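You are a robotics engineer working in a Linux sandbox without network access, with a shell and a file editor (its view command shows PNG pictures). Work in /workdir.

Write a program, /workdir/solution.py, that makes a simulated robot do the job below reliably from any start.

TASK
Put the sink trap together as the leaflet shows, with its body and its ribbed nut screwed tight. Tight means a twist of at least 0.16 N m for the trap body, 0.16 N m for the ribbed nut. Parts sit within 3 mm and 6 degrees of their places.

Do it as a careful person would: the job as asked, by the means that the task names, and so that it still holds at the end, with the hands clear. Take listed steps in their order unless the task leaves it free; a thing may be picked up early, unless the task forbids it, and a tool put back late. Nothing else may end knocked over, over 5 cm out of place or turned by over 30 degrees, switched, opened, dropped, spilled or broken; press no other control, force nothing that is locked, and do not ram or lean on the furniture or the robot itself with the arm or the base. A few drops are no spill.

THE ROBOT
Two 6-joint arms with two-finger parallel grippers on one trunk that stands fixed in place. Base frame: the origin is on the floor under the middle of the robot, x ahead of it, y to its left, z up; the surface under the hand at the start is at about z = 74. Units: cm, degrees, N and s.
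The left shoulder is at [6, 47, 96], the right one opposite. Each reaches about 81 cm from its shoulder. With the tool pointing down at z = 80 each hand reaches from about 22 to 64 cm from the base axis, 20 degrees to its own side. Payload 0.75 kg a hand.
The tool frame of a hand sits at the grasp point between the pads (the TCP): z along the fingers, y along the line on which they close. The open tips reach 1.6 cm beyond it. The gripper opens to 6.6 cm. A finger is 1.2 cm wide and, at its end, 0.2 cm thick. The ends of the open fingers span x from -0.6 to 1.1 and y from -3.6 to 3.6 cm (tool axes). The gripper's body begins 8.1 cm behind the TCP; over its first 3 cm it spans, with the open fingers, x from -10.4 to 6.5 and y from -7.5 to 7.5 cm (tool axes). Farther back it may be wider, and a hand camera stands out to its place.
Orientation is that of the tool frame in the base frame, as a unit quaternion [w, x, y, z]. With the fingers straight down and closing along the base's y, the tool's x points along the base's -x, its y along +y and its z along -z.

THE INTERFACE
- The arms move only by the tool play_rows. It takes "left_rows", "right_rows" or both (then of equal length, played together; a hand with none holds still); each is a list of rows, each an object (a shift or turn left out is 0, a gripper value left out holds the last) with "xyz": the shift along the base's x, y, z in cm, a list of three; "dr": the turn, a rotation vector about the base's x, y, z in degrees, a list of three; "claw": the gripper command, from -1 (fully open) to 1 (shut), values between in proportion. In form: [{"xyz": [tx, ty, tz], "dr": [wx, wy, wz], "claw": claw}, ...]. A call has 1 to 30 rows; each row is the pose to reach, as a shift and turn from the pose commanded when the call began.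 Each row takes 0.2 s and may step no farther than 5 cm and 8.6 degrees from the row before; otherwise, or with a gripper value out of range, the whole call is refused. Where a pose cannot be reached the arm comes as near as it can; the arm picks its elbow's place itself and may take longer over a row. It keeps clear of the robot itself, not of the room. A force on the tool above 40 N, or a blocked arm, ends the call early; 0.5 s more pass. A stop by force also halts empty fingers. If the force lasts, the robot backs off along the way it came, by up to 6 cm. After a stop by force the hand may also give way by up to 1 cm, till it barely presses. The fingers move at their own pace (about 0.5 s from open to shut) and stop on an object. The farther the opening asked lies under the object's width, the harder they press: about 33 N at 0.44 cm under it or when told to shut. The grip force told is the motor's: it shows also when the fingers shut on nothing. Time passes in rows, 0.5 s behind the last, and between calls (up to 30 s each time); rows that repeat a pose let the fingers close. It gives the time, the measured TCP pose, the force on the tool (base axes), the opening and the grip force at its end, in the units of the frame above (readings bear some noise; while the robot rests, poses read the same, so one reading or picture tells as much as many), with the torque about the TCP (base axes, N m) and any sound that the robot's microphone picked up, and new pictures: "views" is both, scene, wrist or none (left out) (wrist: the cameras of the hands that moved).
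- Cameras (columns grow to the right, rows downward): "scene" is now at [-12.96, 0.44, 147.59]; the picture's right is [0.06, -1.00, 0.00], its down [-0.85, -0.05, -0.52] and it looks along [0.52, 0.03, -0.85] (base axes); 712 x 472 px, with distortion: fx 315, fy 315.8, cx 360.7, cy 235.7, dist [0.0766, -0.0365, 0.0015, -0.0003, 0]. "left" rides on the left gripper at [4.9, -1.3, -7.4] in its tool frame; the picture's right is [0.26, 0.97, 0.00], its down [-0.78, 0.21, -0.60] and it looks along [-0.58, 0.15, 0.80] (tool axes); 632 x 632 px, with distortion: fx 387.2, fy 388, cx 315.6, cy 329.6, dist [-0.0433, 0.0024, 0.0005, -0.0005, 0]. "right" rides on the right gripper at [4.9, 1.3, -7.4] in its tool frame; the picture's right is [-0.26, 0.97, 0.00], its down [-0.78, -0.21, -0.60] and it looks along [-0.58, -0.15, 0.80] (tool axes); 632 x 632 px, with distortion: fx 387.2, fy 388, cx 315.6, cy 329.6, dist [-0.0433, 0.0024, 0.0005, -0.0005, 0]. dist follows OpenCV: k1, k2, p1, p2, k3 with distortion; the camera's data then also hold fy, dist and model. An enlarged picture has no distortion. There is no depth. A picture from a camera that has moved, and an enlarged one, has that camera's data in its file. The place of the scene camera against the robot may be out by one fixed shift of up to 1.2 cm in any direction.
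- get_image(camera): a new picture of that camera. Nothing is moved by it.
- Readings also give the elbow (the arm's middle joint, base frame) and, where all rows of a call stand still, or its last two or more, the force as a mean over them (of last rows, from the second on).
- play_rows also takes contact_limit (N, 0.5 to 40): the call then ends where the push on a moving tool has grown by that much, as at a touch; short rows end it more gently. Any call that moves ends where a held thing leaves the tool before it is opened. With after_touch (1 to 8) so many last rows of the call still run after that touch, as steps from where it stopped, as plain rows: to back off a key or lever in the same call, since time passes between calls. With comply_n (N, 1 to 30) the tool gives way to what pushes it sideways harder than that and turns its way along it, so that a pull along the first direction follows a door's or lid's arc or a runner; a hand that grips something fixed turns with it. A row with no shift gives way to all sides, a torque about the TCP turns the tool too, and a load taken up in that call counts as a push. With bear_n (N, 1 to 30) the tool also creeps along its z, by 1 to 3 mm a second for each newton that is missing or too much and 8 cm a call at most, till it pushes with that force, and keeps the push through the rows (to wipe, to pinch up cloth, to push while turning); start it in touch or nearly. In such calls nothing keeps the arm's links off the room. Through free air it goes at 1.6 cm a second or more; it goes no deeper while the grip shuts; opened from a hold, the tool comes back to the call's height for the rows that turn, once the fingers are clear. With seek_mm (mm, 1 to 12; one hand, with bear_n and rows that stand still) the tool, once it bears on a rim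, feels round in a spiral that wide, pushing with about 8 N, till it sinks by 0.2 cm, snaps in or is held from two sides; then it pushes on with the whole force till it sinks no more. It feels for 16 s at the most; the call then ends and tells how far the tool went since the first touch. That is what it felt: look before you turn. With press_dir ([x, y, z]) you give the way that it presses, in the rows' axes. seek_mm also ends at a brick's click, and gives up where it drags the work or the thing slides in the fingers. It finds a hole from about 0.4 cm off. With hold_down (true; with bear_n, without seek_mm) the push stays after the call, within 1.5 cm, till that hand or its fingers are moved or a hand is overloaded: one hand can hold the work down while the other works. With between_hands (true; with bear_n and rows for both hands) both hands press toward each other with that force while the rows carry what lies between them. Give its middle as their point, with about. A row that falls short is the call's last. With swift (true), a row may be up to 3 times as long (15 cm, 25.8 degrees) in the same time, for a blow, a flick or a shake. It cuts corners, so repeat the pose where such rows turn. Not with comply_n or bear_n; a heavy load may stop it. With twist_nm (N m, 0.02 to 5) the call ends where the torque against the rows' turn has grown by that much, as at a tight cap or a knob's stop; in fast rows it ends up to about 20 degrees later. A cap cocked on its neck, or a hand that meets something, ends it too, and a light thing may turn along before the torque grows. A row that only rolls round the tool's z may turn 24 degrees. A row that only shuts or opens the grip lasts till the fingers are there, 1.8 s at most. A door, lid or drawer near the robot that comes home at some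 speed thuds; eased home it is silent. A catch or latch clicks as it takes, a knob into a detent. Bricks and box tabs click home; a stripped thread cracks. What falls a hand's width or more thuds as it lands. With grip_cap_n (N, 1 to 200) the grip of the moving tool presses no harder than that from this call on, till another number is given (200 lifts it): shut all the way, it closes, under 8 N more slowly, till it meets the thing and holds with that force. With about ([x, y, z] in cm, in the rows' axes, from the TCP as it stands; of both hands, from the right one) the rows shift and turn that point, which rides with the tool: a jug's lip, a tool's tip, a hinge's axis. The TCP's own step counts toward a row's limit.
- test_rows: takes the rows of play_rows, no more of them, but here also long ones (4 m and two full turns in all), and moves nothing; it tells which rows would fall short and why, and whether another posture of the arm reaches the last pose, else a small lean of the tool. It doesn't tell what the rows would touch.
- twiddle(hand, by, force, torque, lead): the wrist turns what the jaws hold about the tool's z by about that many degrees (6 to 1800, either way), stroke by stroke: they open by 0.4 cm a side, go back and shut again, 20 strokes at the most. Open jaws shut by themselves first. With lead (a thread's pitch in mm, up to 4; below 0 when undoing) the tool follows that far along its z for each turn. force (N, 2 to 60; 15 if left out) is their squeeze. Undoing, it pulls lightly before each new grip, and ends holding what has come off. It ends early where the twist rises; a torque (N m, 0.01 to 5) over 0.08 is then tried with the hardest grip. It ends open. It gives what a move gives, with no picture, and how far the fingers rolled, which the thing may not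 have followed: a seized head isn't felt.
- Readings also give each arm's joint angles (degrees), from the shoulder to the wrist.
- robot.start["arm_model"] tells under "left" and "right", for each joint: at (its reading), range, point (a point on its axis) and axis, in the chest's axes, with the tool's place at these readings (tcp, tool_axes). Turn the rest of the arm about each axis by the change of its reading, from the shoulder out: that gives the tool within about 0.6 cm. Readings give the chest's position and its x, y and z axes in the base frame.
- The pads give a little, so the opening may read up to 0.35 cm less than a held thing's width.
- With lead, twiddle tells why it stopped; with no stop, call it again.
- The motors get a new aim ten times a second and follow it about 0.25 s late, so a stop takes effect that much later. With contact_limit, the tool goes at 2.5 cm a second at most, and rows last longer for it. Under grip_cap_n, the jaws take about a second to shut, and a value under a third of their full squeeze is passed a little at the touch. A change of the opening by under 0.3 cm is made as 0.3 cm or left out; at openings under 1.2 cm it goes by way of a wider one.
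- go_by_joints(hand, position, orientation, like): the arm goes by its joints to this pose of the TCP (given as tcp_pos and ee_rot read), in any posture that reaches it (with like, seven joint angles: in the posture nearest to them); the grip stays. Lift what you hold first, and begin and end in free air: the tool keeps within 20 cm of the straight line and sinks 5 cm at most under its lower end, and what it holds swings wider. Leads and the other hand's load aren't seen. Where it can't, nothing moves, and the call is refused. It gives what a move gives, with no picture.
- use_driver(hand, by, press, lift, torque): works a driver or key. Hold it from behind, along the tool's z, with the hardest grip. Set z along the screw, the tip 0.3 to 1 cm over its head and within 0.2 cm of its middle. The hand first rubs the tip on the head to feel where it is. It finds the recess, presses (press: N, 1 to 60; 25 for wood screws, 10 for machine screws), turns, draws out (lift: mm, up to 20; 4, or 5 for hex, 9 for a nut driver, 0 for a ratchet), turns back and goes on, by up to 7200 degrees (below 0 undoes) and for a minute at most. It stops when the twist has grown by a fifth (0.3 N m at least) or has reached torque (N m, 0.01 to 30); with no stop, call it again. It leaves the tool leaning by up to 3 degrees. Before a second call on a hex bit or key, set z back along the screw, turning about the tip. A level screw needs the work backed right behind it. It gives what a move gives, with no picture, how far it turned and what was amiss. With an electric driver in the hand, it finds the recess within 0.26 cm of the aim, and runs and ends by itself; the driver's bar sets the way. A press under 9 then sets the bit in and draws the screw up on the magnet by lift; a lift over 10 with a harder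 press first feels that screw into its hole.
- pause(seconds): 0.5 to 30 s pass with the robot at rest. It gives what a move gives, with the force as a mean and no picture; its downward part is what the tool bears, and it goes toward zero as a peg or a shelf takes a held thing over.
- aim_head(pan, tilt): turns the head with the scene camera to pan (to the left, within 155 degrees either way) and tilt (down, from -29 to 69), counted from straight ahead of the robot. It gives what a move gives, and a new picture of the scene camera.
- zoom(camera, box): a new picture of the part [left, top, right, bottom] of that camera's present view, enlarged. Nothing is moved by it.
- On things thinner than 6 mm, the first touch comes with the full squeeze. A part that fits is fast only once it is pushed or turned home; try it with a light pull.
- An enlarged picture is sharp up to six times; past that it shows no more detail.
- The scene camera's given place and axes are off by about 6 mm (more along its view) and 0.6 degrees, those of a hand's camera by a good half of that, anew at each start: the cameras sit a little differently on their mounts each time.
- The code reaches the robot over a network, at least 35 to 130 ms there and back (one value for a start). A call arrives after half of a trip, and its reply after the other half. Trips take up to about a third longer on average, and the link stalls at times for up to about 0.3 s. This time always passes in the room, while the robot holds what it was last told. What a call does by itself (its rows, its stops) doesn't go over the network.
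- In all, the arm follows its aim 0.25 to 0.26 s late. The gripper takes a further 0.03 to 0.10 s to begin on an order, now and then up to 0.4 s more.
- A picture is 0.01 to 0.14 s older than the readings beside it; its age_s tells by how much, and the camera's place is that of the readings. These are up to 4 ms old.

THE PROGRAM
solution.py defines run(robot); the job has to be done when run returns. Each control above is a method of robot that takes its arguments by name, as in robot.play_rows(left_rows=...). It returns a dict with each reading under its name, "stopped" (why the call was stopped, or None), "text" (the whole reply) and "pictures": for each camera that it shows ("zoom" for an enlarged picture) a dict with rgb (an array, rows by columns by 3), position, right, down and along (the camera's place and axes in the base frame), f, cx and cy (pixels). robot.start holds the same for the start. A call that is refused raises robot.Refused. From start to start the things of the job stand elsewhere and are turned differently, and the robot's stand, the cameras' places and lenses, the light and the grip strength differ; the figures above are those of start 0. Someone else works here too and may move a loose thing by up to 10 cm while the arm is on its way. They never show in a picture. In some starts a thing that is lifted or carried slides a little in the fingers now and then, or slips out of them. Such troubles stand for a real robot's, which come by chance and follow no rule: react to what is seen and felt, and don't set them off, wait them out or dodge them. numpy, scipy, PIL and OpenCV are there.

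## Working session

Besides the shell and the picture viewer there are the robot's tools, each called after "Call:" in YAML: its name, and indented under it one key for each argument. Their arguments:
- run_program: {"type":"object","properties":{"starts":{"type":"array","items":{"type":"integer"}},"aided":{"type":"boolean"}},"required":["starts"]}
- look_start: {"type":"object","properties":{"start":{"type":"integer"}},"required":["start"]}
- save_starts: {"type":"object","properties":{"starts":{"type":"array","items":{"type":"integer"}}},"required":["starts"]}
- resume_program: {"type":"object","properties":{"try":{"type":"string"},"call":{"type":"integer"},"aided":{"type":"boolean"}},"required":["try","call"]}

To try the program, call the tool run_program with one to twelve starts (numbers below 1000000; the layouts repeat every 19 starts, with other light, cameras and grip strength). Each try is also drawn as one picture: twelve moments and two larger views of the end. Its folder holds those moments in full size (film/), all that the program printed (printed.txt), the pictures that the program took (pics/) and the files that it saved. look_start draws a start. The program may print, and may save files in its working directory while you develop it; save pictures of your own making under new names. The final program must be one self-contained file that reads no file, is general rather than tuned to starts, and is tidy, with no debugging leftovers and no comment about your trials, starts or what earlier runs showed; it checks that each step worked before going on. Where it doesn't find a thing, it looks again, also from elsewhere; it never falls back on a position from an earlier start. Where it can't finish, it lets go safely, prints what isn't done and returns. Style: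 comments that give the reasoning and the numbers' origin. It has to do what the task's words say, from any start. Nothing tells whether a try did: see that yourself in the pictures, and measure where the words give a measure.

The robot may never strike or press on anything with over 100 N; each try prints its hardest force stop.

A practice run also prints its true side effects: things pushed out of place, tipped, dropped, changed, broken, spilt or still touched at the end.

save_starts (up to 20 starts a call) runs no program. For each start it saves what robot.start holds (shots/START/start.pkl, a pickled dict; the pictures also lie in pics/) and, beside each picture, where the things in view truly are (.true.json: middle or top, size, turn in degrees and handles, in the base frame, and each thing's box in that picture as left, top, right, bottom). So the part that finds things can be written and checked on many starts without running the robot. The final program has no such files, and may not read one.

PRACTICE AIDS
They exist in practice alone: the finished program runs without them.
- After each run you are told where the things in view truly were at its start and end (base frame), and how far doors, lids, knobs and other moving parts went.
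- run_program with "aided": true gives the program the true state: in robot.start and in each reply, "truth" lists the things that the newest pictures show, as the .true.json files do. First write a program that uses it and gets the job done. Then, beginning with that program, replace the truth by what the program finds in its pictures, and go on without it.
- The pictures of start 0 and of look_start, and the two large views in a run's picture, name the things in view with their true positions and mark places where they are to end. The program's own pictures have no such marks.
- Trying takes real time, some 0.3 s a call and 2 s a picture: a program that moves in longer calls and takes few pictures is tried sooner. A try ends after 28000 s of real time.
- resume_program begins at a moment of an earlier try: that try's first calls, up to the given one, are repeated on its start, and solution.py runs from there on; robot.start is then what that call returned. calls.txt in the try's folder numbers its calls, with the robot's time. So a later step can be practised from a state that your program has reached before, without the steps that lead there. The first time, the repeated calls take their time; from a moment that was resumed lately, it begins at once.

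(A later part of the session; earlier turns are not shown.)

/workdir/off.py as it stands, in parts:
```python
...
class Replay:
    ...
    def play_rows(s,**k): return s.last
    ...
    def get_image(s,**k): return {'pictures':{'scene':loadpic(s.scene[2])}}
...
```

```bash
cd /workdir && cat src/e_arm.py; sed -n '/^class Part/,/^class /p' solution.py | head -50
```

```text
# ------------------------------------------------------------------------------------------
# Moving.  The joints are waist, shoulder, elbow, forearm roll, wrist pitch and tool roll.
# ------------------------------------------------------------------------------------------
UPPER_ARM, FOREARM, HAND, CRANK = 30.59, 30.0, 19.97, 11.23     # from the robot's arm_model
# Inside the joints' ranges, and clear of the stretched elbow and the straight wrist.
LOWEST = np.array([-170, -95, 24, -168, 12, -172])
HIGHEST = np.array([170, 66, 170, 168, 120, 172])
MIRRORED = np.array([1, 0, 0, 1, 0, 1])     # the left arm reads these joints the other way round
SHOULDER, ROLL = np.eye(6)[[1, 5]]


class Arm:
    """One arm.  Its poses and angles are the true ones as far as they are known, not the read."""

    def __init__(self, robot, side, belief):
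        self.robot, self.side, self.belief = robot, side, belief
        self.sign = 1 if side == "left" else -1
        self.shoulder = np.array(robot.start["chest position"]) + [6, 47 * self.sign, 0]
        self.offset = belief.add(Angles(), [1.0, 1.5, 1.5, 2.5, 2.5, 2.5])      # true less read
        self.note(robot.start)
        self.command = self.read.copy()     # the angles that the robot is commanding
        self.slack = 0.1                    # the waist's friction as a shift of the tool; it is learnt
        self.load = None                    # the part that it holds
        self.parking = pose([30, 38 * self.sign, 107], DOWN)     # hides none of the board
        self.parked = False
        self.other = self.stopped = None

    def note(self, reply):
        def reading(name):
            return reply[f"{self.side}_{name}"]
        w, x, y, z = reading("ee_rot")
        axes = Rotation.from_quat([x, y, z, w]).as_matrix()
        # The angles and the quaternion are rounded to 0.1 degree and the place to 0.1 mm;
        # together they give the angles several times finer.
        self.posture = list(reading("joint angles"))
        told = np.delete(self.posture, 2) * np.where(MIRRORED, -self.sign, 1)
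        tool, weights = self.tool(told), np.array([[8.0]] * 3 + [[1.0]] * 3)
        miss = np.r_[reading("tcp_pos") - tool[:3, 3], turn_of(axes @ tool[:3, :3].T)]
        slope = self.jacobian(told, tool[:3, 3]) * weights
        self.read = told + np.linalg.solve(slope.T @ slope + np.eye(6), slope.T @ (miss * weights[:, 0]))
        self.read_pose = self.tool(self.read)
        self.force = np.array(reply.get(f"{self.side}_mean force", reading("force")), float)
        self.twist = -axes[:, 2] @ reading("torque")        # what the roll joint alone bears
        self.width = reading("gripper_width")

    def chain(self, angles):
        """The tool's pose, and each joint's axis and a point on it."""
        waist = yaw(angles[0])
        fore = waist @ pitch(angles[1] + angles[2])
        rolled = fore @ yaw(angles[3])
        tool = rolled @ pitch(angles[4]) @ yaw(angles[5])
        elbow = self.shoulder + UPPER_ARM * (waist @ pitch(angles[1] + CRANK))[:, 2]
        wrist = elbow + FOREARM * fore[:, 2]
        return (pose(wrist + HAND * tool[:, 2], tool),
                np.array([UP, waist[:, 1], waist[:, 1], fore[:, 2], rolled[:, 1], tool[:, 2]]),
                np.array([self.shoulder, self.shoulder, elbow, wrist, wrist, wrist]))

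    def tool(self, angles):
        return self.chain(angles)[0]

    def solve(self, tool):
        """The angles for a pose of the tool, elbow up; out of reach, those of the stretched arm."""
        to_wrist = tool[:3, 3] - HAND * tool[:3, 2] - self.shoulder
        bend = np.arccos(min((to_wrist @ to_wrist - UPPER_ARM ** 2 - FOREARM ** 2)
                             / (2 * UPPER_ARM * FOREARM), 1.0))
        waist = bearing(to_wrist)
        shoulder = np.degrees(np.arctan2(length(to_wrist[:2]), to_wrist[2]) - np.arctan2(
            FOREARM * np.sin(bend), UPPER_ARM + FOREARM * np.cos(bend))) - CRANK
        elbow = np.degrees(bend) + CRANK
        rest = (yaw(waist) @ pitch(shoulder + elbow)).T @ tool[:3, :3]
        return np.r_[waist, shoulder, elbow, np.degrees([np.arctan2(rest[1, 2], rest[0, 2]),
                                                         np.arccos(np.clip(rest[2, 2], -1, 1)),
                                                         np.arctan2(rest[2, 1], -rest[2, 0])])]

    def freedom(self, angles):
        """How many degrees the angles are from the nearest limit."""
        read = angles - self.offset.value
        return min((read - LOWEST).min(), (HIGHEST - read).min())

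    @property
    def angles(self):
        return self.read + self.offset.value

    @property
    def pose(self):
        return self.tool(self.angles)

    def jacobian(self, angles, point):
        _, axes, origins = self.chain(angles)
        return np.r_[np.radians(np.cross(axes, point - origins)).T, axes.T]

    def slope(self, point, size):
        result = np.zeros((6, size))
        result[:, self.offset.slot] = self.jacobian(self.angles, point)
        return result

    def call(self, control, **arguments):
        try:
            reply = control(**arguments)
        except self.robot.Refused as refusal:
            self.stopped = f"refused: {refusal}"
            return
        self.stopped = reply.get("stopped")
        self.note(reply)
        self.other.note(reply)

    def play(self, rows, **options):
        self.call(self.robot.play_rows, **{f"{self.side}_rows": rows}, **options)
        if self.stopped:
            self.settle()

    def send(self, commands, **options):
        """Command a list of angles, in rows that the robot takes.  False if it stopped early."""
        before, chain = self.read, [self.command]
        for command in commands:
            step = inverse(self.tool(chain[-1])) @ self.tool(command)
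            count = int(max(length(step[:3, 3]) / 4.5, length(turn_of(step[:3, :3])) / 8)) + 1
            chain += list(np.linspace(chain[-1], command, count + 1)[1:])
        self.command = chain[-1]
        for first in range(0, len(chain) - 1, 30):
            start, *poses = [self.tool(command) for command in chain[first:first + 31]]
            self.play([{"xyz": (at[:3, 3] - start[:3, 3]).tolist(),
                        "dr": turn_of(at[:3, :3] @ start[:3, :3].T).tolist()} for at in poses], **options)
            if self.stopped:
                break
        # The offsets change a little with posture.
        self.belief.loosen(self.offset, 0.01 * np.sqrt(np.abs(self.read - before)[:3].sum()))
        return not self.stopped

    def settle(self):
        """Rows count from a commanded pose that the robot doesn't tell at the start or after a
        stop.  This sets it outright, to what holds the arm where it is."""
        self.command, stopped = self.read + self.lead(self.read, 0), self.stopped
        tool = self.tool(self.command)
        self.call(self.robot.go_by_joints, hand=self.side, like=self.posture, position=tool[:3, 3].tolist(),
                  orientation=np.roll(Rotation.from_matrix(tool[:3, :3]).as_quat(), 1).tolist())
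        self.stopped = stopped

    def lead(self, angles, ways):
        """By how much the command has to lie beyond joints that turn these ways (-1 to 1).  The
        sag and the friction were measured by coming to many postures from both sides."""
        reach = length((self.chain(angles)[2][3] - self.shoulder)[:2])
        sideways = np.prod(np.sin(np.radians(angles[3:5])))
        sag = np.array([0, 0.03 * reach, 0.33, -0.38 * sideways, 0.06, 0])
        return np.array([0.18, 0.27 + 0.019 * reach, 0.36, 0.18, 0.3, 0.2]) * ways - sag

    def follow(self, path, sinking=False, **options):
        """Go through a list of angles.  The command leads each moving joint by its friction, so
        that the joint itself keeps to the path.  In the end the lead is taken back, or the joint
        would creep on; with sinking, the joints that will lower the tool keep theirs."""
        goals = np.array(path) - self.offset.value
        ways = np.clip(np.diff(np.r_[[self.read], goals], axis=0) / 0.03, -1, 1)
        ways[-1] = np.clip((goals[-1] - np.r_[[self.read], goals][-4:][0]) / 0.03, -1, 1)
        kept = ways[-1] * sinking * (np.abs(self.sinking(path[-1])) > 0.1)
        commands = [goal + self.lead(goal, way) for goal, way in zip(goals, ways)]
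        done = self.send(commands + commands[-1:] + [goals[-1] + self.lead(goals[-1], kept)], **options)
        if done and np.abs(self.read - goals[-1]).max() > 2.5:      # it is held up, or out of reach
            self.settle()
            self.stopped, done = "it fell short", False
        return done

    def sinking(self, angles):
        """How the joints turn for each cm that the tool sinks."""
        return self.solve(pose(-UP) @ self.tool(angles)) - angles

    def run_up(self, tool):
        """The end of a path that arrives with the joints already turning as they do in sinking."""
        end = self.solve(tool)
        back = np.clip(5 * self.sinking(end), -0.6, 0.6)
        return [end - back * share for share in (1, 1, 0.67, 0.33, 0)]

    def shift(self, steps, **options):
        """Rows that only shift: they scatter by 0.3 mm, rows that also turn by three times that."""
        self.command = self.solve(pose(steps[-1]) @ self.tool(self.command))
        self.play([{"xyz": [float(x) for x in step]} for step in steps], **options)

    def as_read(self, step):
        """The shift that has to be commanded for a true one."""
        change = np.linalg.solve(self.jacobian(self.angles, self.pose[:3, 3]), np.r_[step, 0, 0, 0])
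        return (self.jacobian(self.read, self.read_pose[:3, 3]) @ change)[:3]

    def behind(self):
        """How far the tool stays above where its command would sink it in free air.  Each cm of
        that is a push of about 10 N; friction alone accounts for up to 4 mm."""
        ways = np.sign(self.sinking(self.angles))
        return self.read_pose[2, 3] - self.tool(self.command - self.lead(self.read, ways))[2, 3]

    def glide(self, goal, point, within=0.03):
        """Sink in steps till a point of the tool frame is at goal, steering sideways on the way.
        Returns False if the tool comes to bear on something before."""
        free = np.clip(self.force[2], 4, 6)         # what the joints' friction alone reads as
        for _ in range(30):
            here = apply(self.pose, point)
            miss = goal - here
            if miss[2] > -0.08:
                return True
            outward = heading(self.angles[0])
            across = np.cross(UP, outward)
            sideways = miss @ across * (abs(miss @ across) > within)
            # Outward it is steered by the elbow, which answers at once only while it is turning.
            gain = 0.7 * min(1.0, abs(self.sinking(self.angles)[2]) / 0.8)
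            step = gain * (miss @ outward) * outward + sideways * across
            step[2] = min(max(miss[2], np.clip(0.4 * miss[2], -1.0, -0.25)), -0.12)
            # The waist rests amid its friction; a brief extra shift takes it to the edge and over.
            nudge = across * np.sign(sideways) * self.slack
            step = self.as_read(step)
            self.shift([0.5 * step + nudge, step + nudge, step + nudge, step])
            overshoot = ((apply(self.pose, point) - here) @ across - sideways) * np.sign(sideways)
            self.slack = float(np.clip(self.slack - 0.25 * overshoot, 0.03, 0.25))
            if self.stopped or self.behind() > (0.15 if self.force[2] > free + 4 else 0.8):
                break
        return False

    def sidestep(self, goal, point):
        """Shift on the level till a point of the tool frame is at goal, or just past it."""
        way = unit((goal - apply(self.pose, point)) * [1, 1, 0])
        for _ in range(6):
            miss = (goal - apply(self.pose, point)) @ way
            if miss < 0.04:
                break
            step, nudge = self.as_read(0.8 * miss * way), self.slack * way
            self.shift([0.5 * step + nudge, step + nudge, step + nudge, step])

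    def rock(self, point, vector, drop):
        """Turn slowly about a point of the tool frame while that sinks a little.  The command is
        only added to, since coming to it anew would put the tool up to 3 mm off in height."""
        start = self.pose
        path = np.array([self.solve(about(apply(start, point), share * vector, -share * drop * UP) @ start)
                         for share in np.linspace(0.05, 1, 20)]) - self.angles
        nudge = (self.lead(self.read, np.sign(path[-1])) - self.lead(self.read, 0)) * MIRRORED
        self.send([*(self.command + path + nudge), self.command + path[-1] + nudge, self.command + path[-1]])

    def push(self, force):
        """What the command needs on top to press the upright tool down with a force.  Shoulder
        and elbow give 4.6 and 4 N m for each degree by which they are held back."""
        levers = np.degrees(self.jacobian(self.angles, self.pose[:3, 3])[2]) / 100
        return -force * levers * [0, 1 / 4.6, 1 / 4.0, 0, 0, 0]

    def by_joints(self, start, end):
        """A path that turns all joints evenly, starting and ending gently."""
        far = length(self.tool(end)[:3, 3] - self.tool(start)[:3, 3])
        count = int(max(far / 2.2, np.abs(end - start).max() / 4.5)) + 2
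        return [start + (end - start) * (1 - np.cos(np.pi * i / count)) / 2 for i in range(1, count + 1)]

    def straight(self, start, end, step=0.8):
        """A path on which the tool goes in a straight line between two poses."""
        shift, vector = end[:3, 3] - start[:3, 3], turn_of(end[:3, :3] @ start[:3, :3].T)
        count = int(max(length(shift) / step, length(vector) / 4)) + 1
        return [self.solve(about(start[:3, 3], vector * i / count, shift * i / count) @ start)
                for i in range(1, count + 1)]

    def open_to(self, width):
        self.play([{"claw": float(np.clip(1 - 2 * width / WIDEST, -1, 1))}] * 3)
class Part(Frame):
    def __init__(self, shape, members=None, carrier=None):
        super().__init__(np.eye(4), shape.middle, carrier)
        self.shape, self.members = shape, members or [(shape, np.eye(4))]
        self.found = False          # whether its pose is known at all
        self.finder = None          # the camera that found it
        self.hint = None            # where a fit was too poor to go by, but worth a close look
        self.denied = []            # places at which a close look didn't bear it out
        self.gripped = []           # the tool's axes in the tries to take it
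        self.sought = False         # whether the hands' cameras have searched for it in vain
        self.shifted = False        # whether it has been moved out of the way
        self.fitted = False         # whether it is in its place in the trap
        self.tight = 0.0            # the twist with which it is screwed down

    def thing(self):
        return Thing(self.members, self.pose)


# ------------------------------------------------------------------------------------------
# Moving.  The joints are waist, shoulder, elbow, forearm roll, wrist pitch and tool roll.
# ------------------------------------------------------------------------------------------
UPPER_ARM, FOREARM, HAND, CRANK = 30.59, 30.0, 19.97, 11.23     # from the robot's arm_model
# Inside the joints' ranges, and clear of the stretched elbow and the straight wrist.
LOWEST = np.array([-170, -95, 24, -168, 12, -172])
HIGHEST = np.array([170, 66, 170, 168, 120, 172])
MIRRORED = np.array([1, 0, 0, 1, 0, 1])     # the left arm reads these joints the other way round
SHOULDER, ROLL = np.eye(6)[[1, 5]]


class Arm:
```

```bash
cd /workdir && cat > x9.py <<'E'
# dev only: draw the loose body of 072_start145 up by more and more, and press it down again each time
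import numpy as np
def run(robot):
    side,other='left','right'
    def show(l):
        r=robot.get_image(camera=other)
        T={t['name'].split()[-1]:t for t in r['truth']}
        b,w=T['body'],T['bowl']
        print(l,r[side+'_tcp_pos'],r[side+'_force'],'body',b['foot_top_z'],b['tilt'],b['yaw'],'bowl',w['foot_top_z'],w['tilt'],w['yaw'],'rel %.1f'%(b['foot_top_z'][0]-w['foot_top_z'][0]))
    def go(z): robot.play_rows(**{side+'_rows':[{'xyz':[0,0,z*i/5]} for i in range(1,6)]+[{'xyz':[0,0,z]}]*2})
    show('start'); at=0
    for up in (0.7,0.9,1.1,1.3,1.5,1.8):
        go(up-at); show('up %.1f'%up); at=-0.5; go(at-up); show('   down')
E
cp x9.py solution.py
```

```text
(no output)
```

Call:
resume_program:
  try: "072_start145"
  call: 379
  aided: true

```text
start 145: the program crashed; ended at 682 s after 1 calls; force stops 0; side effects: bt body is still touched; picture: runs/074_start145/film.png
truly, at the start (base frame, cm): dirt basket middle [57.5, 32.8, 78.2], turned 48.0 degrees; trap seal middle [34.5, 16.5, 75.8], turned -90.0 degrees; inlet pipe middle [54.4, 11.7, 79.0], turned 135.0 degrees; pipe washer middle [34.5, -13.5, 75.9], turned -90.0 degrees; waste socket middle [48.8, -8.8, 76.8], turned 100.0 degrees; waste grid middle [43.2, -40.6, 75.7], turned -14.0 degrees; waste stopper middle [35.7, -20.7, 76.4], turned 91.0 degrees; trap body middle [45.4, 23.2, 77.4], turned 86.0 degrees; ribbed nut middle [48.0, -31.0, 75.9], turned 5.0 degrees; trap bowl middle [47.0, 1.5, 77.6], turned -90.0 degrees; prep board middle [43.0, 1.5, 74.8], turned -90.0 degrees; leaflet middle [74.2, 5.0, 87.3], turned -86.0 degrees
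truly, at the end (base frame, cm): dirt basket middle [31.6, -0.1, 78.6], turned -50.0 degrees; trap seal middle [31.5, 0.0, 79.2], turned -153.0 degrees; inlet pipe middle [54.4, 11.7, 79.0], turned 135.0 degrees; pipe washer middle [34.5, -13.5, 75.9], turned -90.0 degrees; waste socket middle [48.8, -8.8, 76.8], turned 100.0 degrees; waste grid middle [43.2, -40.6, 75.7], turned -14.0 degrees; waste stopper middle [35.7, -20.7, 76.4], turned 90.0 degrees; trap body middle [30.9, -1.2, 83.4], turned -119.0 degrees; ribbed nut middle [48.0, -31.0, 75.9], turned 5.0 degrees; trap bowl middle [31.5, 0.0, 77.6], turned -130.0 degrees; prep board middle [43.0, 1.5, 74.8], turned -90.0 degrees; leaflet middle [74.2, 5.0, 87.3], turned -86.0 degrees
Traceback (most recent call last):
  File "solution.py", line 11, in run
    show('start'); at=0
    ~~~~^^^^^^^^^
  File "solution.py", line 9, in show
    print(l,r[side+'_tcp_pos'],r[side+'_force'],'body',b['foot_top_z'],b['tilt'],b['yaw'],'bowl',w['foot_top_z'],w['tilt'],w['yaw'],'rel %.1f'%(b['foot_top_z'][0]-w['foot_top_z'][0]))
            ~^^^^^^^^^^^^^^^^^
KeyError: 'left_tcp_pos'
```

```bash
cd /workdir && sed -i "s/print(l,r\[side+'_tcp_pos'\],r\[side+'_force'\]/p=robot.pause(seconds=0.5); print(l,p[side+'_tcp_pos'],p[side+'_force']/" x9.py && cp x9.py solution.py
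```

```text
(no output)
```

Call:
resume_program:
  try: "072_start145"
  call: 379
  aided: true

```text
start 145: the program ran to its end; ended at 720 s after 38 calls; force stops 0; side effects: bt body is still touched; picture: runs/075_start145/film.png
truly, at the start (base frame, cm): dirt basket middle [57.5, 32.8, 78.2], turned 48.0 degrees; trap seal middle [34.5, 16.5, 75.8], turned -90.0 degrees; inlet pipe middle [54.4, 11.7, 79.0], turned 135.0 degrees; pipe washer middle [34.5, -13.5, 75.9], turned -90.0 degrees; waste socket middle [48.8, -8.8, 76.8], turned 100.0 degrees; waste grid middle [43.2, -40.6, 75.7], turned -14.0 degrees; waste stopper middle [35.7, -20.7, 76.4], turned 91.0 degrees; trap body middle [45.4, 23.2, 77.4], turned 86.0 degrees; ribbed nut middle [48.0, -31.0, 75.9], turned 5.0 degrees; trap bowl middle [47.0, 1.5, 77.6], turned -90.0 degrees; prep board middle [43.0, 1.5, 74.8], turned -90.0 degrees; leaflet middle [74.2, 5.0, 87.3], turned -86.0 degrees
truly, at the end (base frame, cm): dirt basket middle [31.6, -0.2, 78.6], turned -50.0 degrees; trap seal middle [31.5, -0.1, 79.2], turned -154.0 degrees; inlet pipe middle [54.4, 11.7, 79.0], turned 135.0 degrees; pipe washer middle [34.5, -13.5, 75.9], turned -90.0 degrees; waste socket middle [48.8, -8.8, 76.8], turned 100.0 degrees; waste grid middle [43.2, -40.6, 75.7], turned -14.0 degrees; waste stopper middle [35.7, -20.7, 76.4], turned 91.0 degrees; trap body middle [30.9, -1.4, 84.3], turned -119.0 degrees; ribbed nut middle [48.0, -31.0, 75.9], turned 5.0 degrees; trap bowl middle [31.6, -0.2, 77.6], turned -130.0 degrees; prep board middle [43.0, 1.5, 74.8], turned -90.0 degrees; leaflet middle [74.2, 5.0, 87.3], turned -86.0 degrees
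start [30.96, -0.22, 88.31] [-2.3, 5.5, -2.2] body [79.4, 87.4] 0 -119.0 bowl [74.8, 80.4] 0 -130.0 rel 4.6
up 0.7 [30.89, -0.11, 88.46] [-2.5, 2.9, -3.5] body [79.5, 87.6] 1 -119.0 bowl [74.8, 80.5] 1 -130.0 rel 4.7
   down [31.0, -0.34, 88.25] [4.8, -8.5, 5.8] body [79.4, 87.4] 0 -119.0 bowl [74.8, 80.4] 0 -130.0 rel 4.6
up 0.9 [30.97, -0.28, 89.08] [-2.9, 4.2, -2.8] body [80.3, 88.4] 0 -119.0 bowl [74.8, 80.5] 0 -130.0 rel 5.5
   down [31.02, -0.4, 88.96] [3.6, -4.2, 9.8] body [80.3, 88.3] 0 -119.0 bowl [74.8, 80.4] 0 -130.0 rel 5.5
up 1.1 [30.95, -0.25, 89.41] [-4.5, 8.1, -3.2] body [80.6, 88.8] 1 -119.0 bowl [75.1, 80.8] 1 -130.0 rel 5.5
   down [31.05, -0.47, 88.96] [3.7, -7.2, 10.9] body [80.3, 88.3] 0 -119.0 bowl [74.8, 80.4] 0 -130.0 rel 5.5
up 1.3 [31.0, -0.37, 89.84] [-6.3, 8.0, -2.6] body [81.1, 89.2] 1 -119.0 bowl [75.6, 81.3] 1 -130.0 rel 5.5
   down [31.01, -0.42, 88.97] [4.2, -5.5, 9.6] body [80.3, 88.3] 0 -119.0 bowl [74.8, 80.4] 0 -130.0 rel 5.5
up 1.5 [30.87, -0.23, 89.76] [-3.6, 6.9, -2.7] body [80.9, 89.2] 1 -119.0 bowl [75.5, 81.3] 1 -130.0 rel 5.4
   down [30.99, -0.43, 88.97] [2.1, -4.0, 8.3] body [80.3, 88.3] 0 -119.0 bowl [74.8, 80.4] 0 -130.0 rel 5.5
up 1.8 [30.86, -0.17, 89.86] [-3.0, 5.9, -4.4] body [81.0, 89.3] 2 -119.0 bowl [75.6, 81.4] 2 -130.0 rel 5.4
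   down [30.98, -0.43, 88.96] [3.7, -7.1, 11.5] body [80.3, 88.3] 0 -119.0 bowl [74.8, 80.4] 0 -130.0 rel 5.5
```

```bash
cd /workdir && cp sol071.py solution.py; for r in 046_start4 046_start8; do echo == $r; grep -n -B6 -A40 "inspect [0-9]* body True False" runs/$r/out.txt | grep -v "     m " | cut -c1-210 | head -34; done; echo; grep -H "inspect [0-9]* \(body\|nut\) True False" runs/*/out.txt | cut -c1-170; grep -l "body isn't in its place\|nut isn't in its place\|on its thread" runs/*/printed.txt
```

```text
== 046_start4
280-    glide 345 False 2,13,-36(|4) -5,11,-32(10|6) -16,4,-30(32|7) -25,1,-28(54|8) -32,-2,-25(75|10)
281-    glide 346 False -32,-2,-15(|10) -44,-8,-14(88|12)
286:  inspect 350 body True False [-0.18 -0.14  5.81] lean 3.5 body[43.5, -3.1] t4 z80.2 bowl[42.4, -4.1] t0 z74.8
287-  TROUBLE 350 the body isn't in its place
288-== fit the body (again)  t 604.7 n 357 (call 357)
300:  inspect 369 body True False [-0.12 -0.13  5.77] lean 2.9 body[43.5, -3.1] t4 z80.2 bowl[42.4, -4.1] t0 z74.8
307-  inspect 371 seal True False [-0.89 -0.71  4.71] lean 46.9 seal[41.3, -4.6] t47 z76.8 bowl[42.4, -4.1] t0 z74.8
314-  inspect 373 basket False False [0.   0.   1.35] lean 0.0 bask[42.4, -4.1] t0 z75.2 bowl[42.4, -4.1] t0 z74.8
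321-  search 379 **basket
329-  search 384 **basket
330-  search 387 **basket
331-  search 392 **basket
332-  TROUBLE 392 the basket isn't to be found
333-== fit the basket (again)  t 771.9 n 395 (call 395)
== 046_start8
288-    glide 299 False 0,-5,-36(|2) -1,5,-28(-11|5) -5,5,-26(12|6) -6,8,-25(36|7) -12,11,-24(87|10)
289-    glide 300 False -12,11,-14(|10) -13,11,-13(100|10)
294:  inspect 304 body True False [ 0.07 -0.02  5.77] lean 2.5 body[37.4, -1.9] t4 z80.1 bowl[36.1, -3.2] t0 z74.8
295-  TROUBLE 304 the body isn't in its place
296-== fit the body (again)  t 558.5 n 311 (call 311)
308:  inspect 323 body True False [0.02 0.03 5.9 ] lean 2.8 body[37.4, -1.9] t4 z80.1 bowl[36.1, -3.2] t0 z74.8
315-  inspect 325 seal True False [-0.38 -0.13  5.14] lean 18.6 seal[35.7, -3.3] t18 z78.7 bowl[36.1, -3.2] t0 z74.8
322-  inspect 327 basket False False [-0.61  0.35  5.12] lean 12.0 bask[36.2, -3.2] t0 z75.2 bowl[36.1, -3.2] t0 z74.8
327-  search 332 **basket
333-  search 335 **basket
339-  search 340 **basket
344-  search 343 **basket
345-  search 348 **basket
346-  TROUBLE 348 the basket isn't to be found
347-== fit the basket (again)  t 744.2 n 351 (call 351)

runs/046_start4/out.txt:  inspect 350 body True False [-0.18 -0.14  5.81] lean 3.5 body[43.5, -3.1] t4 z80.2 bowl[42.4, -4.1] t0 z74.8
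runs/046_start4/out.txt:  inspect 369 body True False [-0.12 -0.13  5.77] lean 2.9 body[43.5, -3.1] t4 z80.2 bowl[42.4, -4.1] t0 z74.8
runs/046_start8/out.txt:  inspect 304 body True False [ 0.07 -0.02  5.77] lean 2.5 body[37.4, -1.9] t4 z80.1 bowl[36.1, -3.2] t0 z74.8
runs/046_start8/out.txt:  inspect 323 body True False [0.02 0.03 5.9 ] lean 2.8 body[37.4, -1.9] t4 z80.1 bowl[36.1, -3.2] t0 z74.8
runs/055_start200/out.txt:  inspect 596 nut True False [0.   0.41 3.04] lean 8.7 nut[39.5, 5.2] t12 z87.6 pipe[39.2, 4.8] t12 z86.8
runs/046_start4/printed.txt
runs/046_start8/printed.txt
runs/053_start115/printed.txt
runs/055_start200/printed.txt
runs/072_start145/printed.txt
```

```bash
cd /workdir && grep -n "def measure_from" -A28 solution.py; grep -n "def measure(" -A28 solution.py; grep -n "def lose" -A22 solution.py; grep -n "def coax" -A42 solution.py; for f in runs/05[045]*/out.txt runs/049*/out.txt; do grep -H "inspect [0-9]* nut" $f | head -6 | awk '{printf "%s ", $0 ~ /True True/ ? "" : "X"; match($0,/[0-9.]+ *\] lean [0-9.]+/); printf "%s; ", substr($0,RSTART,RLENGTH)} END {if (NR) print ""}'; done | sed 's/ *\] lean/ l/g'
```

```text
1060:    def measure_from(self, guesses, spread, views, part):
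1061-        """Measure a part anew from the best of several guesses of its pose on its carrier."""
1062-        def merit(guess):
1063-            part.local = guess
1064-            things = [self.fit(view, part) for view in views]
1065-            return sum((thing.match - 0.3) * thing.seen for thing in things if thing)
1066-        self.belief.forget(part, spread)
1067-        part.local = max(guesses, key=merit) if len(guesses) > 1 else guesses[0]
1068-        return any([self.measure(view, part) for view in views])
1069-
1070-    def learn(self, view, part, thing):
1071-        """The filter's update by a fit, unless that lies too far from what was expected."""
1072-        normal, pull = thing.evidence
1073-        normal = normal + 1e-6 * np.eye(6)
1074-        fit, total = inverse(view.pose) @ thing.pose, np.zeros(len(self.belief.cov))
1075-        for _ in range(3):      # the first errors are several degrees, so the update is iterated
1076-            view.pose = view.camera.pose
1077-            slope, doubt, floor = self.doubt(view.camera, part)
1078-            evidence = pull + normal @ (part.thing().motion_to(view.pose @ fit) + slope @ total)
1079-            blend = np.linalg.inv(np.eye(6) + normal @ (doubt + floor))
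1080-            surprise = np.linalg.solve(normal, evidence) @ blend @ evidence
1081-            if surprise > 40 and not total.any():       # chance gives some 6, hardly ever 25
1082-                return False
1083-            gain = self.belief.cov @ slope.T @ blend
1084-            self.belief.nudge(gain @ evidence - total)
1085-            total = gain @ evidence
1086-        cov = self.belief.cov - gain @ normal @ slope @ self.belief.cov
1087-        self.belief.cov = (cov + cov.T) / 2
1088-        return True
1054:    def measure(self, view, part, match=0.4):
1055-        """Learn from a part's fit.  Returns whether it is there, or None if the view can't tell.
1056-        A true fit has 50 to 90 % of its outline on edges, the bare board gives under 20 %."""
1057-        thing = self.fit(view, part)
1058-        return thing and bool(thing.match > match and thing.seen > 5 and self.learn(view, part, thing))
1059-
1060-    def measure_from(self, guesses, spread, views, part):
1061-        """Measure a part anew from the best of several guesses of its pose on its carrier."""
1062-        def merit(guess):
1063-            part.local = guess
1064-            things = [self.fit(view, part) for view in views]
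1065-            return sum((thing.match - 0.3) * thing.seen for thing in things if thing)
1066-        self.belief.forget(part, spread)
1067-        part.local = max(guesses, key=merit) if len(guesses) > 1 else guesses[0]
1068-        return any([self.measure(view, part) for view in views])
1069-
1070-    def learn(self, view, part, thing):
1071-        """The filter's update by a fit, unless that lies too far from what was expected."""
1072-        normal, pull = thing.evidence
1073-        normal = normal + 1e-6 * np.eye(6)
1074-        fit, total = inverse(view.pose) @ thing.pose, np.zeros(len(self.belief.cov))
1075-        for _ in range(3):      # the first errors are several degrees, so the update is iterated
1076-            view.pose = view.camera.pose
1077-            slope, doubt, floor = self.doubt(view.camera, part)
1078-            evidence = pull + normal @ (part.thing().motion_to(view.pose @ fit) + slope @ total)
1079-            blend = np.linalg.inv(np.eye(6) + normal @ (doubt + floor))
1080-            surprise = np.linalg.solve(normal, evidence) @ blend @ evidence
1081-            if surprise > 40 and not total.any():       # chance gives some 6, hardly ever 25
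1082-                return False
1127:    def lose(self, part):
1128-        """A part isn't where it was, and so neither is what it carried."""
1129-        part.found, part.fitted, part.carrier, part.tight = False, False, None, 0.0
1130-        for other in self.parts.values():
1131-            if other.carrier is part:
1132-                self.lose(other)
1133-
1134-    def with_riders(self, part):
1135-        """A part, and for the bowl all that is fitted to it."""
1136-        return self.trap() if part.shape is BOWL and part.fitted else [part]
1137-
1138-    def riders(self, part):
1139-        return [(other.shape, inverse(part.pose) @ other.pose) for other in self.with_riders(part)]
1140-
1141-    def tipped(self, shape, place):
1142-        """The axes of a part that stands half over the board's edge near a place, if one is near."""
1143-        beyond = np.r_[self.board[0] - place[:2], place[:2] - self.board[1]]
1144-        angle = np.degrees(np.arcsin(min((BOARD - TABLE) / shape.radius, 0.4)))
1145-        return [turn(angle * heading(270 + 90 * side)) for side in np.flatnonzero(np.abs(beyond) < 6)]
1146-
1147-    def candidates(self, views, part, margin):
1148-        """The likeliest poses of a part, or of the trap so far, on the board or within a margin."""
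1149-        shape, members = part.shape, self.riders(part)
1967:    def coax(self, ring):
1968-        """Bring down a ring that has stuck at a slant: the fingertips slide down both sides of the
1969-        tube, one of them onto the ring's high side."""
1970-        support, (_, entry, rest) = self.support(ring), JOINTS[ring.shape]
1971-        width, low = 2 * HOOKS[ring.shape][0] + 0.2, heading(bearing(ring.pose[:3, 2]))
1972-        tips = apply(support.pose, (rest + ring.shape.height + 0.45) * UP)
1973-        tools = [pose(tips - axes @ PINCH, axes) for slant in (10, 20, 30) for side in range(0, 360, 15)
1974-                 for axes in [yaw(side) @ pitch(-slant) @ DOWN]]
1975-        choices = [(min(lean(ring.local) / 3, 3) * (1 - abs(tool[:3, 1] @ low)) + 2 * (1 + tool[2, 2]), tool, (), tool)
1976-                   for tool in tools]
1977-        under = [part for part in self.trap() if part is not ring]
1978-        _, tool, arm = min(((*Room(self, arm, under, [ring]).best(choices, width, entry - rest + 1), arm)
1979-                            for arm in self.arms), key=lambda choice: choice[0])
1980-        if tool is None:
1981-            raise Trouble(f"there is no way to push the {ring.shape.name} down")
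1982-
1983-        def sink(height, aside):
1984-            """The lowest corner of the fingertips is 0.45 cm under their middle."""
1985-            self.go(arm, pose(apply(support.pose, (entry + 2.5) * UP) + aside - tips) @ tool, sinking=True)
1986-            self.sight_support([self.picture(camera, corners(skin(ring.members, ring.pose), 3))
1987-                                for camera in self.cameras(arm)], support)
1988-            arm.glide(apply(support.pose, (entry + 0.6) * UP) + aside, PINCH)
1989-            arm.glide(apply(support.pose, (height + 0.45) * UP) + aside, PINCH, within=0.06)
1990-        if arm.other.parked:
1991-            self.observe_from(arm.other, tips)
1992-        if ring.shape is SEAL and length(ring.local[:2, 3]) > 0.15:
1993-            # Its high side lies on the rim; it comes off that once the low side is flush with the bowl.
1994-            arm.open_to(WIDEST)
1995-            sink(rest - 0.4, 0.2 * low)
1996-            arm.open_to(2 * BOWL.radius - 0.15)
1997-            arm.open_to(WIDEST)
1998-            self.withdraw(arm, 4)
1999-        arm.open_to(width)
2000-        sink(rest + ring.shape.height, 0.04 * low)
2001-        arm.open_to(width + 1.2)
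2002-        self.withdraw(arm, entry - rest + 1.5)
2003-        self.inspect(ring, self.cameras(arm))
2004-
2005-    def tinted(self, views, ring):
2006-        """A ring's outline is much like that of what it lies against, so its colour has to tell: for
2007-        each view, the share of its core line that looks more like the ring than like its support."""
2008-        support, shares = self.support(ring), []
2009-        expected = np.subtract(TINTS[ring.shape], TINTS[support.shape])
 1.94 l 0.4;  1.94 l 0.2;  1.78 l 1.2;  1.49 l 0.4;  1.26 l 1.2;  1.06 l 0.4; 
 1.9 l 0.5;  1.98 l 1.3;  1.71 l 0.2;  1.46 l 0.8;  1.21 l 0.5;  1.07 l 0.6; 
 1.93 l 0.2;  1.94 l 1.2;  1.7 l 0.7;  1.47 l 0.6;  1.24 l 0.6;  1.08 l 0.5; 
 1.95 l 0.6;  1.91 l 0.4;  1.69 l 0.9;  1.44 l 0.7;  1.21 l 0.8;  1.06 l 1.1; 
 1.87 l 0.4;  1.97 l 1.0;  1.7 l 0.5;  1.48 l 0.8;  1.22 l 0.4;  1.08 l 0.7; 
 1.93 l 1.1;  1.93 l 0.7;  1.72 l 0.3;  1.47 l 0.4;  1.21 l 0.5;  1.05 l 0.7; 
 1.97 l 0.8;  1.94 l 0.8;  1.72 l 0.5;  1.47 l 0.5;  1.18 l 0.9;  1.05 l 0.7; 
 1.93 l 0.6;  1.96 l 1.0;  1.7 l 0.7;  1.47 l 0.7;  1.2 l 1.1;  1.06 l 0.3; 
 1.92 l 0.7;  1.94 l 0.7;  1.69 l 0.2;  1.47 l 0.3;  1.21 l 0.5;  1.06 l 0.5; 
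 1.94 l 0.3;  1.89 l 0.9;  1.62 l 2.1;  1.37 l 2.3;  1.13 l 2.2;  1. l 2.2; 
 1.94 l 1.0;  1.96 l 0.6;  1.68 l 0.5;  1.47 l 0.6;  1.23 l 1.0;  1.05 l 1.1; 
 1.97 l 0.2;  1.97 l 1.1;  1.66 l 1.5;  1.45 l 0.6;  1.19 l 1.3;  1.03 l 0.4; 
 1.94 l 0.6;  1.88 l 2.0;  1.64 l 1.6;  1.43 l 1.2;  1.14 l 1.5;  1.03 l 1.1; 
 1.91 l 0.5;  1.88 l 0.6;  1.66 l 0.4;  1.46 l 1.3;  1.22 l 1.0;  1. l 1.4; 
 1.91 l 1.2;  1.95 l 0.7;  1.71 l 0.8;  1.46 l 0.6;  1.22 l 0.5;  1.07 l 0.3; 
 1.9 l 0.4;  1.91 l 1.8;  1.63 l 2.3;  1.35 l 2.3;  1.11 l 1.9;  1.01 l 1.2; 
 1.9 l 0.7;  1.93 l 1.8;  1.65 l 1.8;  1.45 l 0.7;  1.2 l 0.3; X 3.04 l 8.7; 
 1.93 l 0.6;  1.92 l 1.0;  1.72 l 0.9;  1.48 l 0.9;  1.23 l 0.7;  1.06 l 0.6; 
 1.94 l 0.6;  1.93 l 0.8;  1.7 l 0.8;  1.44 l 0.8;  1.19 l 0.9;  1.07 l 0.1; 
 1.91 l 0.5;  1.92 l 1.6;  1.59 l 1.5;  1.35 l 2.3;  1.14 l 1.8;  0.98 l 1.9; 
 1.95 l 0.8;  2. l 0.7;  1.72 l 0.5;  1.47 l 0.8;  1.23 l 0.6;  0.97 l 1.7; 
 1.94 l 0.4;  1.93 l 0.7;  1.68 l 0.4;  1.48 l 0.6;  1.23 l 0.4;  1.08 l 0.6; 
 1.92 l 1.2;  1.99 l 0.9;  1.75 l 0.9;  1.48 l 0.7;  1.22 l 0.8;  1.05 l 0.3; 
 1.9 l 0.5;  1.88 l 0.6;  1.59 l 1.7;  1.32 l 1.3;  1.17 l 1.4;  1. l 1.4; 
 1.92 l 0.7;  1.97 l 0.7;  1.68 l 1.2;  1.46 l 1.0;  1.2 l 1.0;  1.06 l 0.8; 
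 1.93 l 1.2;  1.95 l 0.8;  1.7 l 0.6;  1.46 l 0.9;  1.2 l 1.0;  1.06 l 0.7; 
 1.9 l 0.3;  1.92 l 0.9;  1.63 l 1.9;  1.36 l 2.1;  1.18 l 0.5;  1.03 l 1.1; 
 1.95 l 0.7;  1.86 l 0.9;  1.65 l 1.4;  1.39 l 2.7;  1.16 l 1.6;  0.89 l 0.9; 
 1.94 l 0.3;  1.94 l 1.4;  1.66 l 0.9;  1.44 l 1.3;  1.22 l 0.9;  1.07 l 0.4; 
```

```bash
cd /workdir && cat runs/053_start115/printed.txt; cat ed.py | head -20; cat rp.py | head -50; cat off.py | head -30; grep -n "== " runs/055_start202/out.txt | head -12; grep -n "== " runs/054_start207/out.txt | head -14
```

```text
To fit the body: the body isn't in its place.
The trap is together; the twists read 0.33 N m at the body, 0.36 N m at the nut.
def sub(f,a,b):
    f='src/'+f if not f.endswith('.py') or f.startswith(('a_','b_','c_','d_','e_','f_','g_','h_','i_')) else f
    s=open(f).read(); assert s.count(a)==1,(f,a,s.count(a)); open(f,'w').write(s.replace(a,b))
# full replay of a recorded run
import pickle,glob,json,sys,os,cv2
def loadpic(f):
    d=json.load(open(f[:-4]+'.json')); d['rgb']=cv2.imread(f)[:,:,::-1].copy(); return d
class End(BaseException): pass
class Player:
    class Refused(Exception): pass
    cache={}
    def __init__(s,d,k=1):
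        if d not in s.cache:
            log=pickle.load(open(d+'/log.pkl','rb'))
            fs=sorted(glob.glob(d+'/pics/*.png'),key=lambda f:int(os.path.basename(f).split('_')[0]))
            calls=[i for i,(n,_,c) in enumerate(log) if i and c['pictures']]
            s.cache[d]=log,dict(zip(calls,fs[-len(calls):]))
        s.log,s.files=s.cache[d]; s.k=k; s.d=d; s.start=dict(s.log[0][2]); s.last=10**9
        if k==1: s.start['pictures']={c:dict(p,rgb=loadpic(f'{d}/pics/000_{c}.png')['rgb']) for c,p in s.start['pictures'].items()}
    def __getattr__(s,name):
        def call(**kw):
            if s.k>=min(len(s.log),s.last): raise End()
            n,k,c=s.log[s.k]
            if n!=name: print('diverged',s.k,n,name); raise End()
            c=dict(c); c['pictures']={a:dict(p,rgb=cv2.imread(s.files[s.k])[:,:,::-1].copy()) for a,p in c['pictures'].items()}
            s.k+=1; return c
        return call
if __name__=='__main__':
    d=os.path.abspath(sorted(glob.glob('runs/*'+sys.argv[1]))[-1])
    exec(''.join(open(f).read() for f in sorted(glob.glob('/workdir/src/*.py')))+open('rec.py').read())
    os.makedirs(d+'/re',exist_ok=True); os.chdir(d+'/re')
    p=Player(d); p.last=int(sys.argv[2]) if len(sys.argv)>2 else 10**9
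    Rec.save=lambda s:None
    try: run(p)
    except End: print('end',p.k)
# offline helpers: a fake robot that replays the survey pictures of a run
import pickle,glob,json,sys,time,os
exec(''.join(open(f).read() for f in sorted(glob.glob('/workdir/src/*.py'))))
np.set_printoptions(precision=2,suppress=True,linewidth=200)
def loadpic(f):
    d=json.load(open(f[:-4]+'.json')); d['rgb']=cv2.imread(f)[:,:,::-1].copy(); return d
def truepose(t):
    c=np.array(t['centre'])
    if not t['name'].endswith('body') or t['tilt']<45: return pose([c[0],c[1],t['foot_top_z'][0]])
    A=yaw(t['yaw'])@turn([90,0,0])@yaw(-11)
    return pose(c-A@[1.43,0,4],A)
class Replay:
    class Refused(Exception): pass
    def __init__(s,d):
        s.log=pickle.load(open(d+'/log.pkl','rb')); s.start=dict(s.log[0][2]); s.d=d
        s.start['pictures']={k:loadpic(f'{d}/pics/000_{k}.png') for k in ('left','right','scene')}
        s.scene=sorted(glob.glob(d+'/pics/*_scene.png')); s.zooms=sorted(glob.glob(d+'/pics/*_zoom.png'))[:4]; s.k=0
        s.truth={}
        for n,k,c in s.log[:12]:
            for t in c.get('truth') or []: s.truth.setdefault(t['name'].split()[-1],t)
        s.last=[c for n,k,c in s.log[:6] if n=='play_rows'][-1]
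    def go_by_joints(s,**k): return s.last
    def play_rows(s,**k): return s.last
    def aim_head(s,**k): return {'pictures':{'scene':loadpic(s.scene[1])}}
    def get_image(s,**k): return {'pictures':{'scene':loadpic(s.scene[2])}}
    def zoom(s,**k):
        s.k+=1; return {'pictures':{'zoom':loadpic(s.zooms[(s.k-1)%4])}}
def draw(view,things,name):
    im=cv2.cvtColor(view.rgb,cv2.COLOR_RGB2BGR)
    for t in things:
2:== stand the bowl  t 2.3 n 2 (call 2)
40:== stand the bowl  t 80.7 n 33 (call 33)
60:== stand the bowl  t 123.9 n 64 (call 64)
71:== fit the basket  t 134.5 n 71 (call 71)
106:== fit the seal  t 194.2 n 115 (call 115)
176:== fit the body  t 284.3 n 173 (call 173)
209:== screw the body tight  t 354.9 n 214 (call 214)
252:== fit the pipe  t 561.4 n 313 (call 313)
284:== fit the washer  t 639.1 n 361 (call 361)
318:== fit the nut  t 702.0 n 400 (call 400)
348:== screw the nut tight  t 781.3 n 447 (call 447)
395:== stand the bowl  t 1015.9 n 560 (call 560)
2:== stand the bowl  t 2.4 n 2 (call 2)
44:== stand the bowl  t 78.3 n 33 (call 33)
64:== stand the bowl  t 129.6 n 65 (call 65)
75:== fit the basket  t 143.8 n 72 (call 72)
110:== fit the seal  t 204.1 n 114 (call 114)
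156:== fit the body  t 289.0 n 173 (call 173)
189:== screw the body tight  t 358.9 n 214 (call 214)
232:== fit the pipe  t 558.9 n 313 (call 313)
264:== fit the washer  t 649.1 n 362 (call 362)
298:== fit the nut  t 713.7 n 399 (call 399)
328:== screw the nut tight  t 802.2 n 447 (call 447)
368:== fit the socket  t 1010.6 n 547 (call 547)
381:== fit the socket (again)  t 1068.3 n 577 (call 577)
413:== fit the socket (again)  t 1150.7 n 617 (call 617)
```

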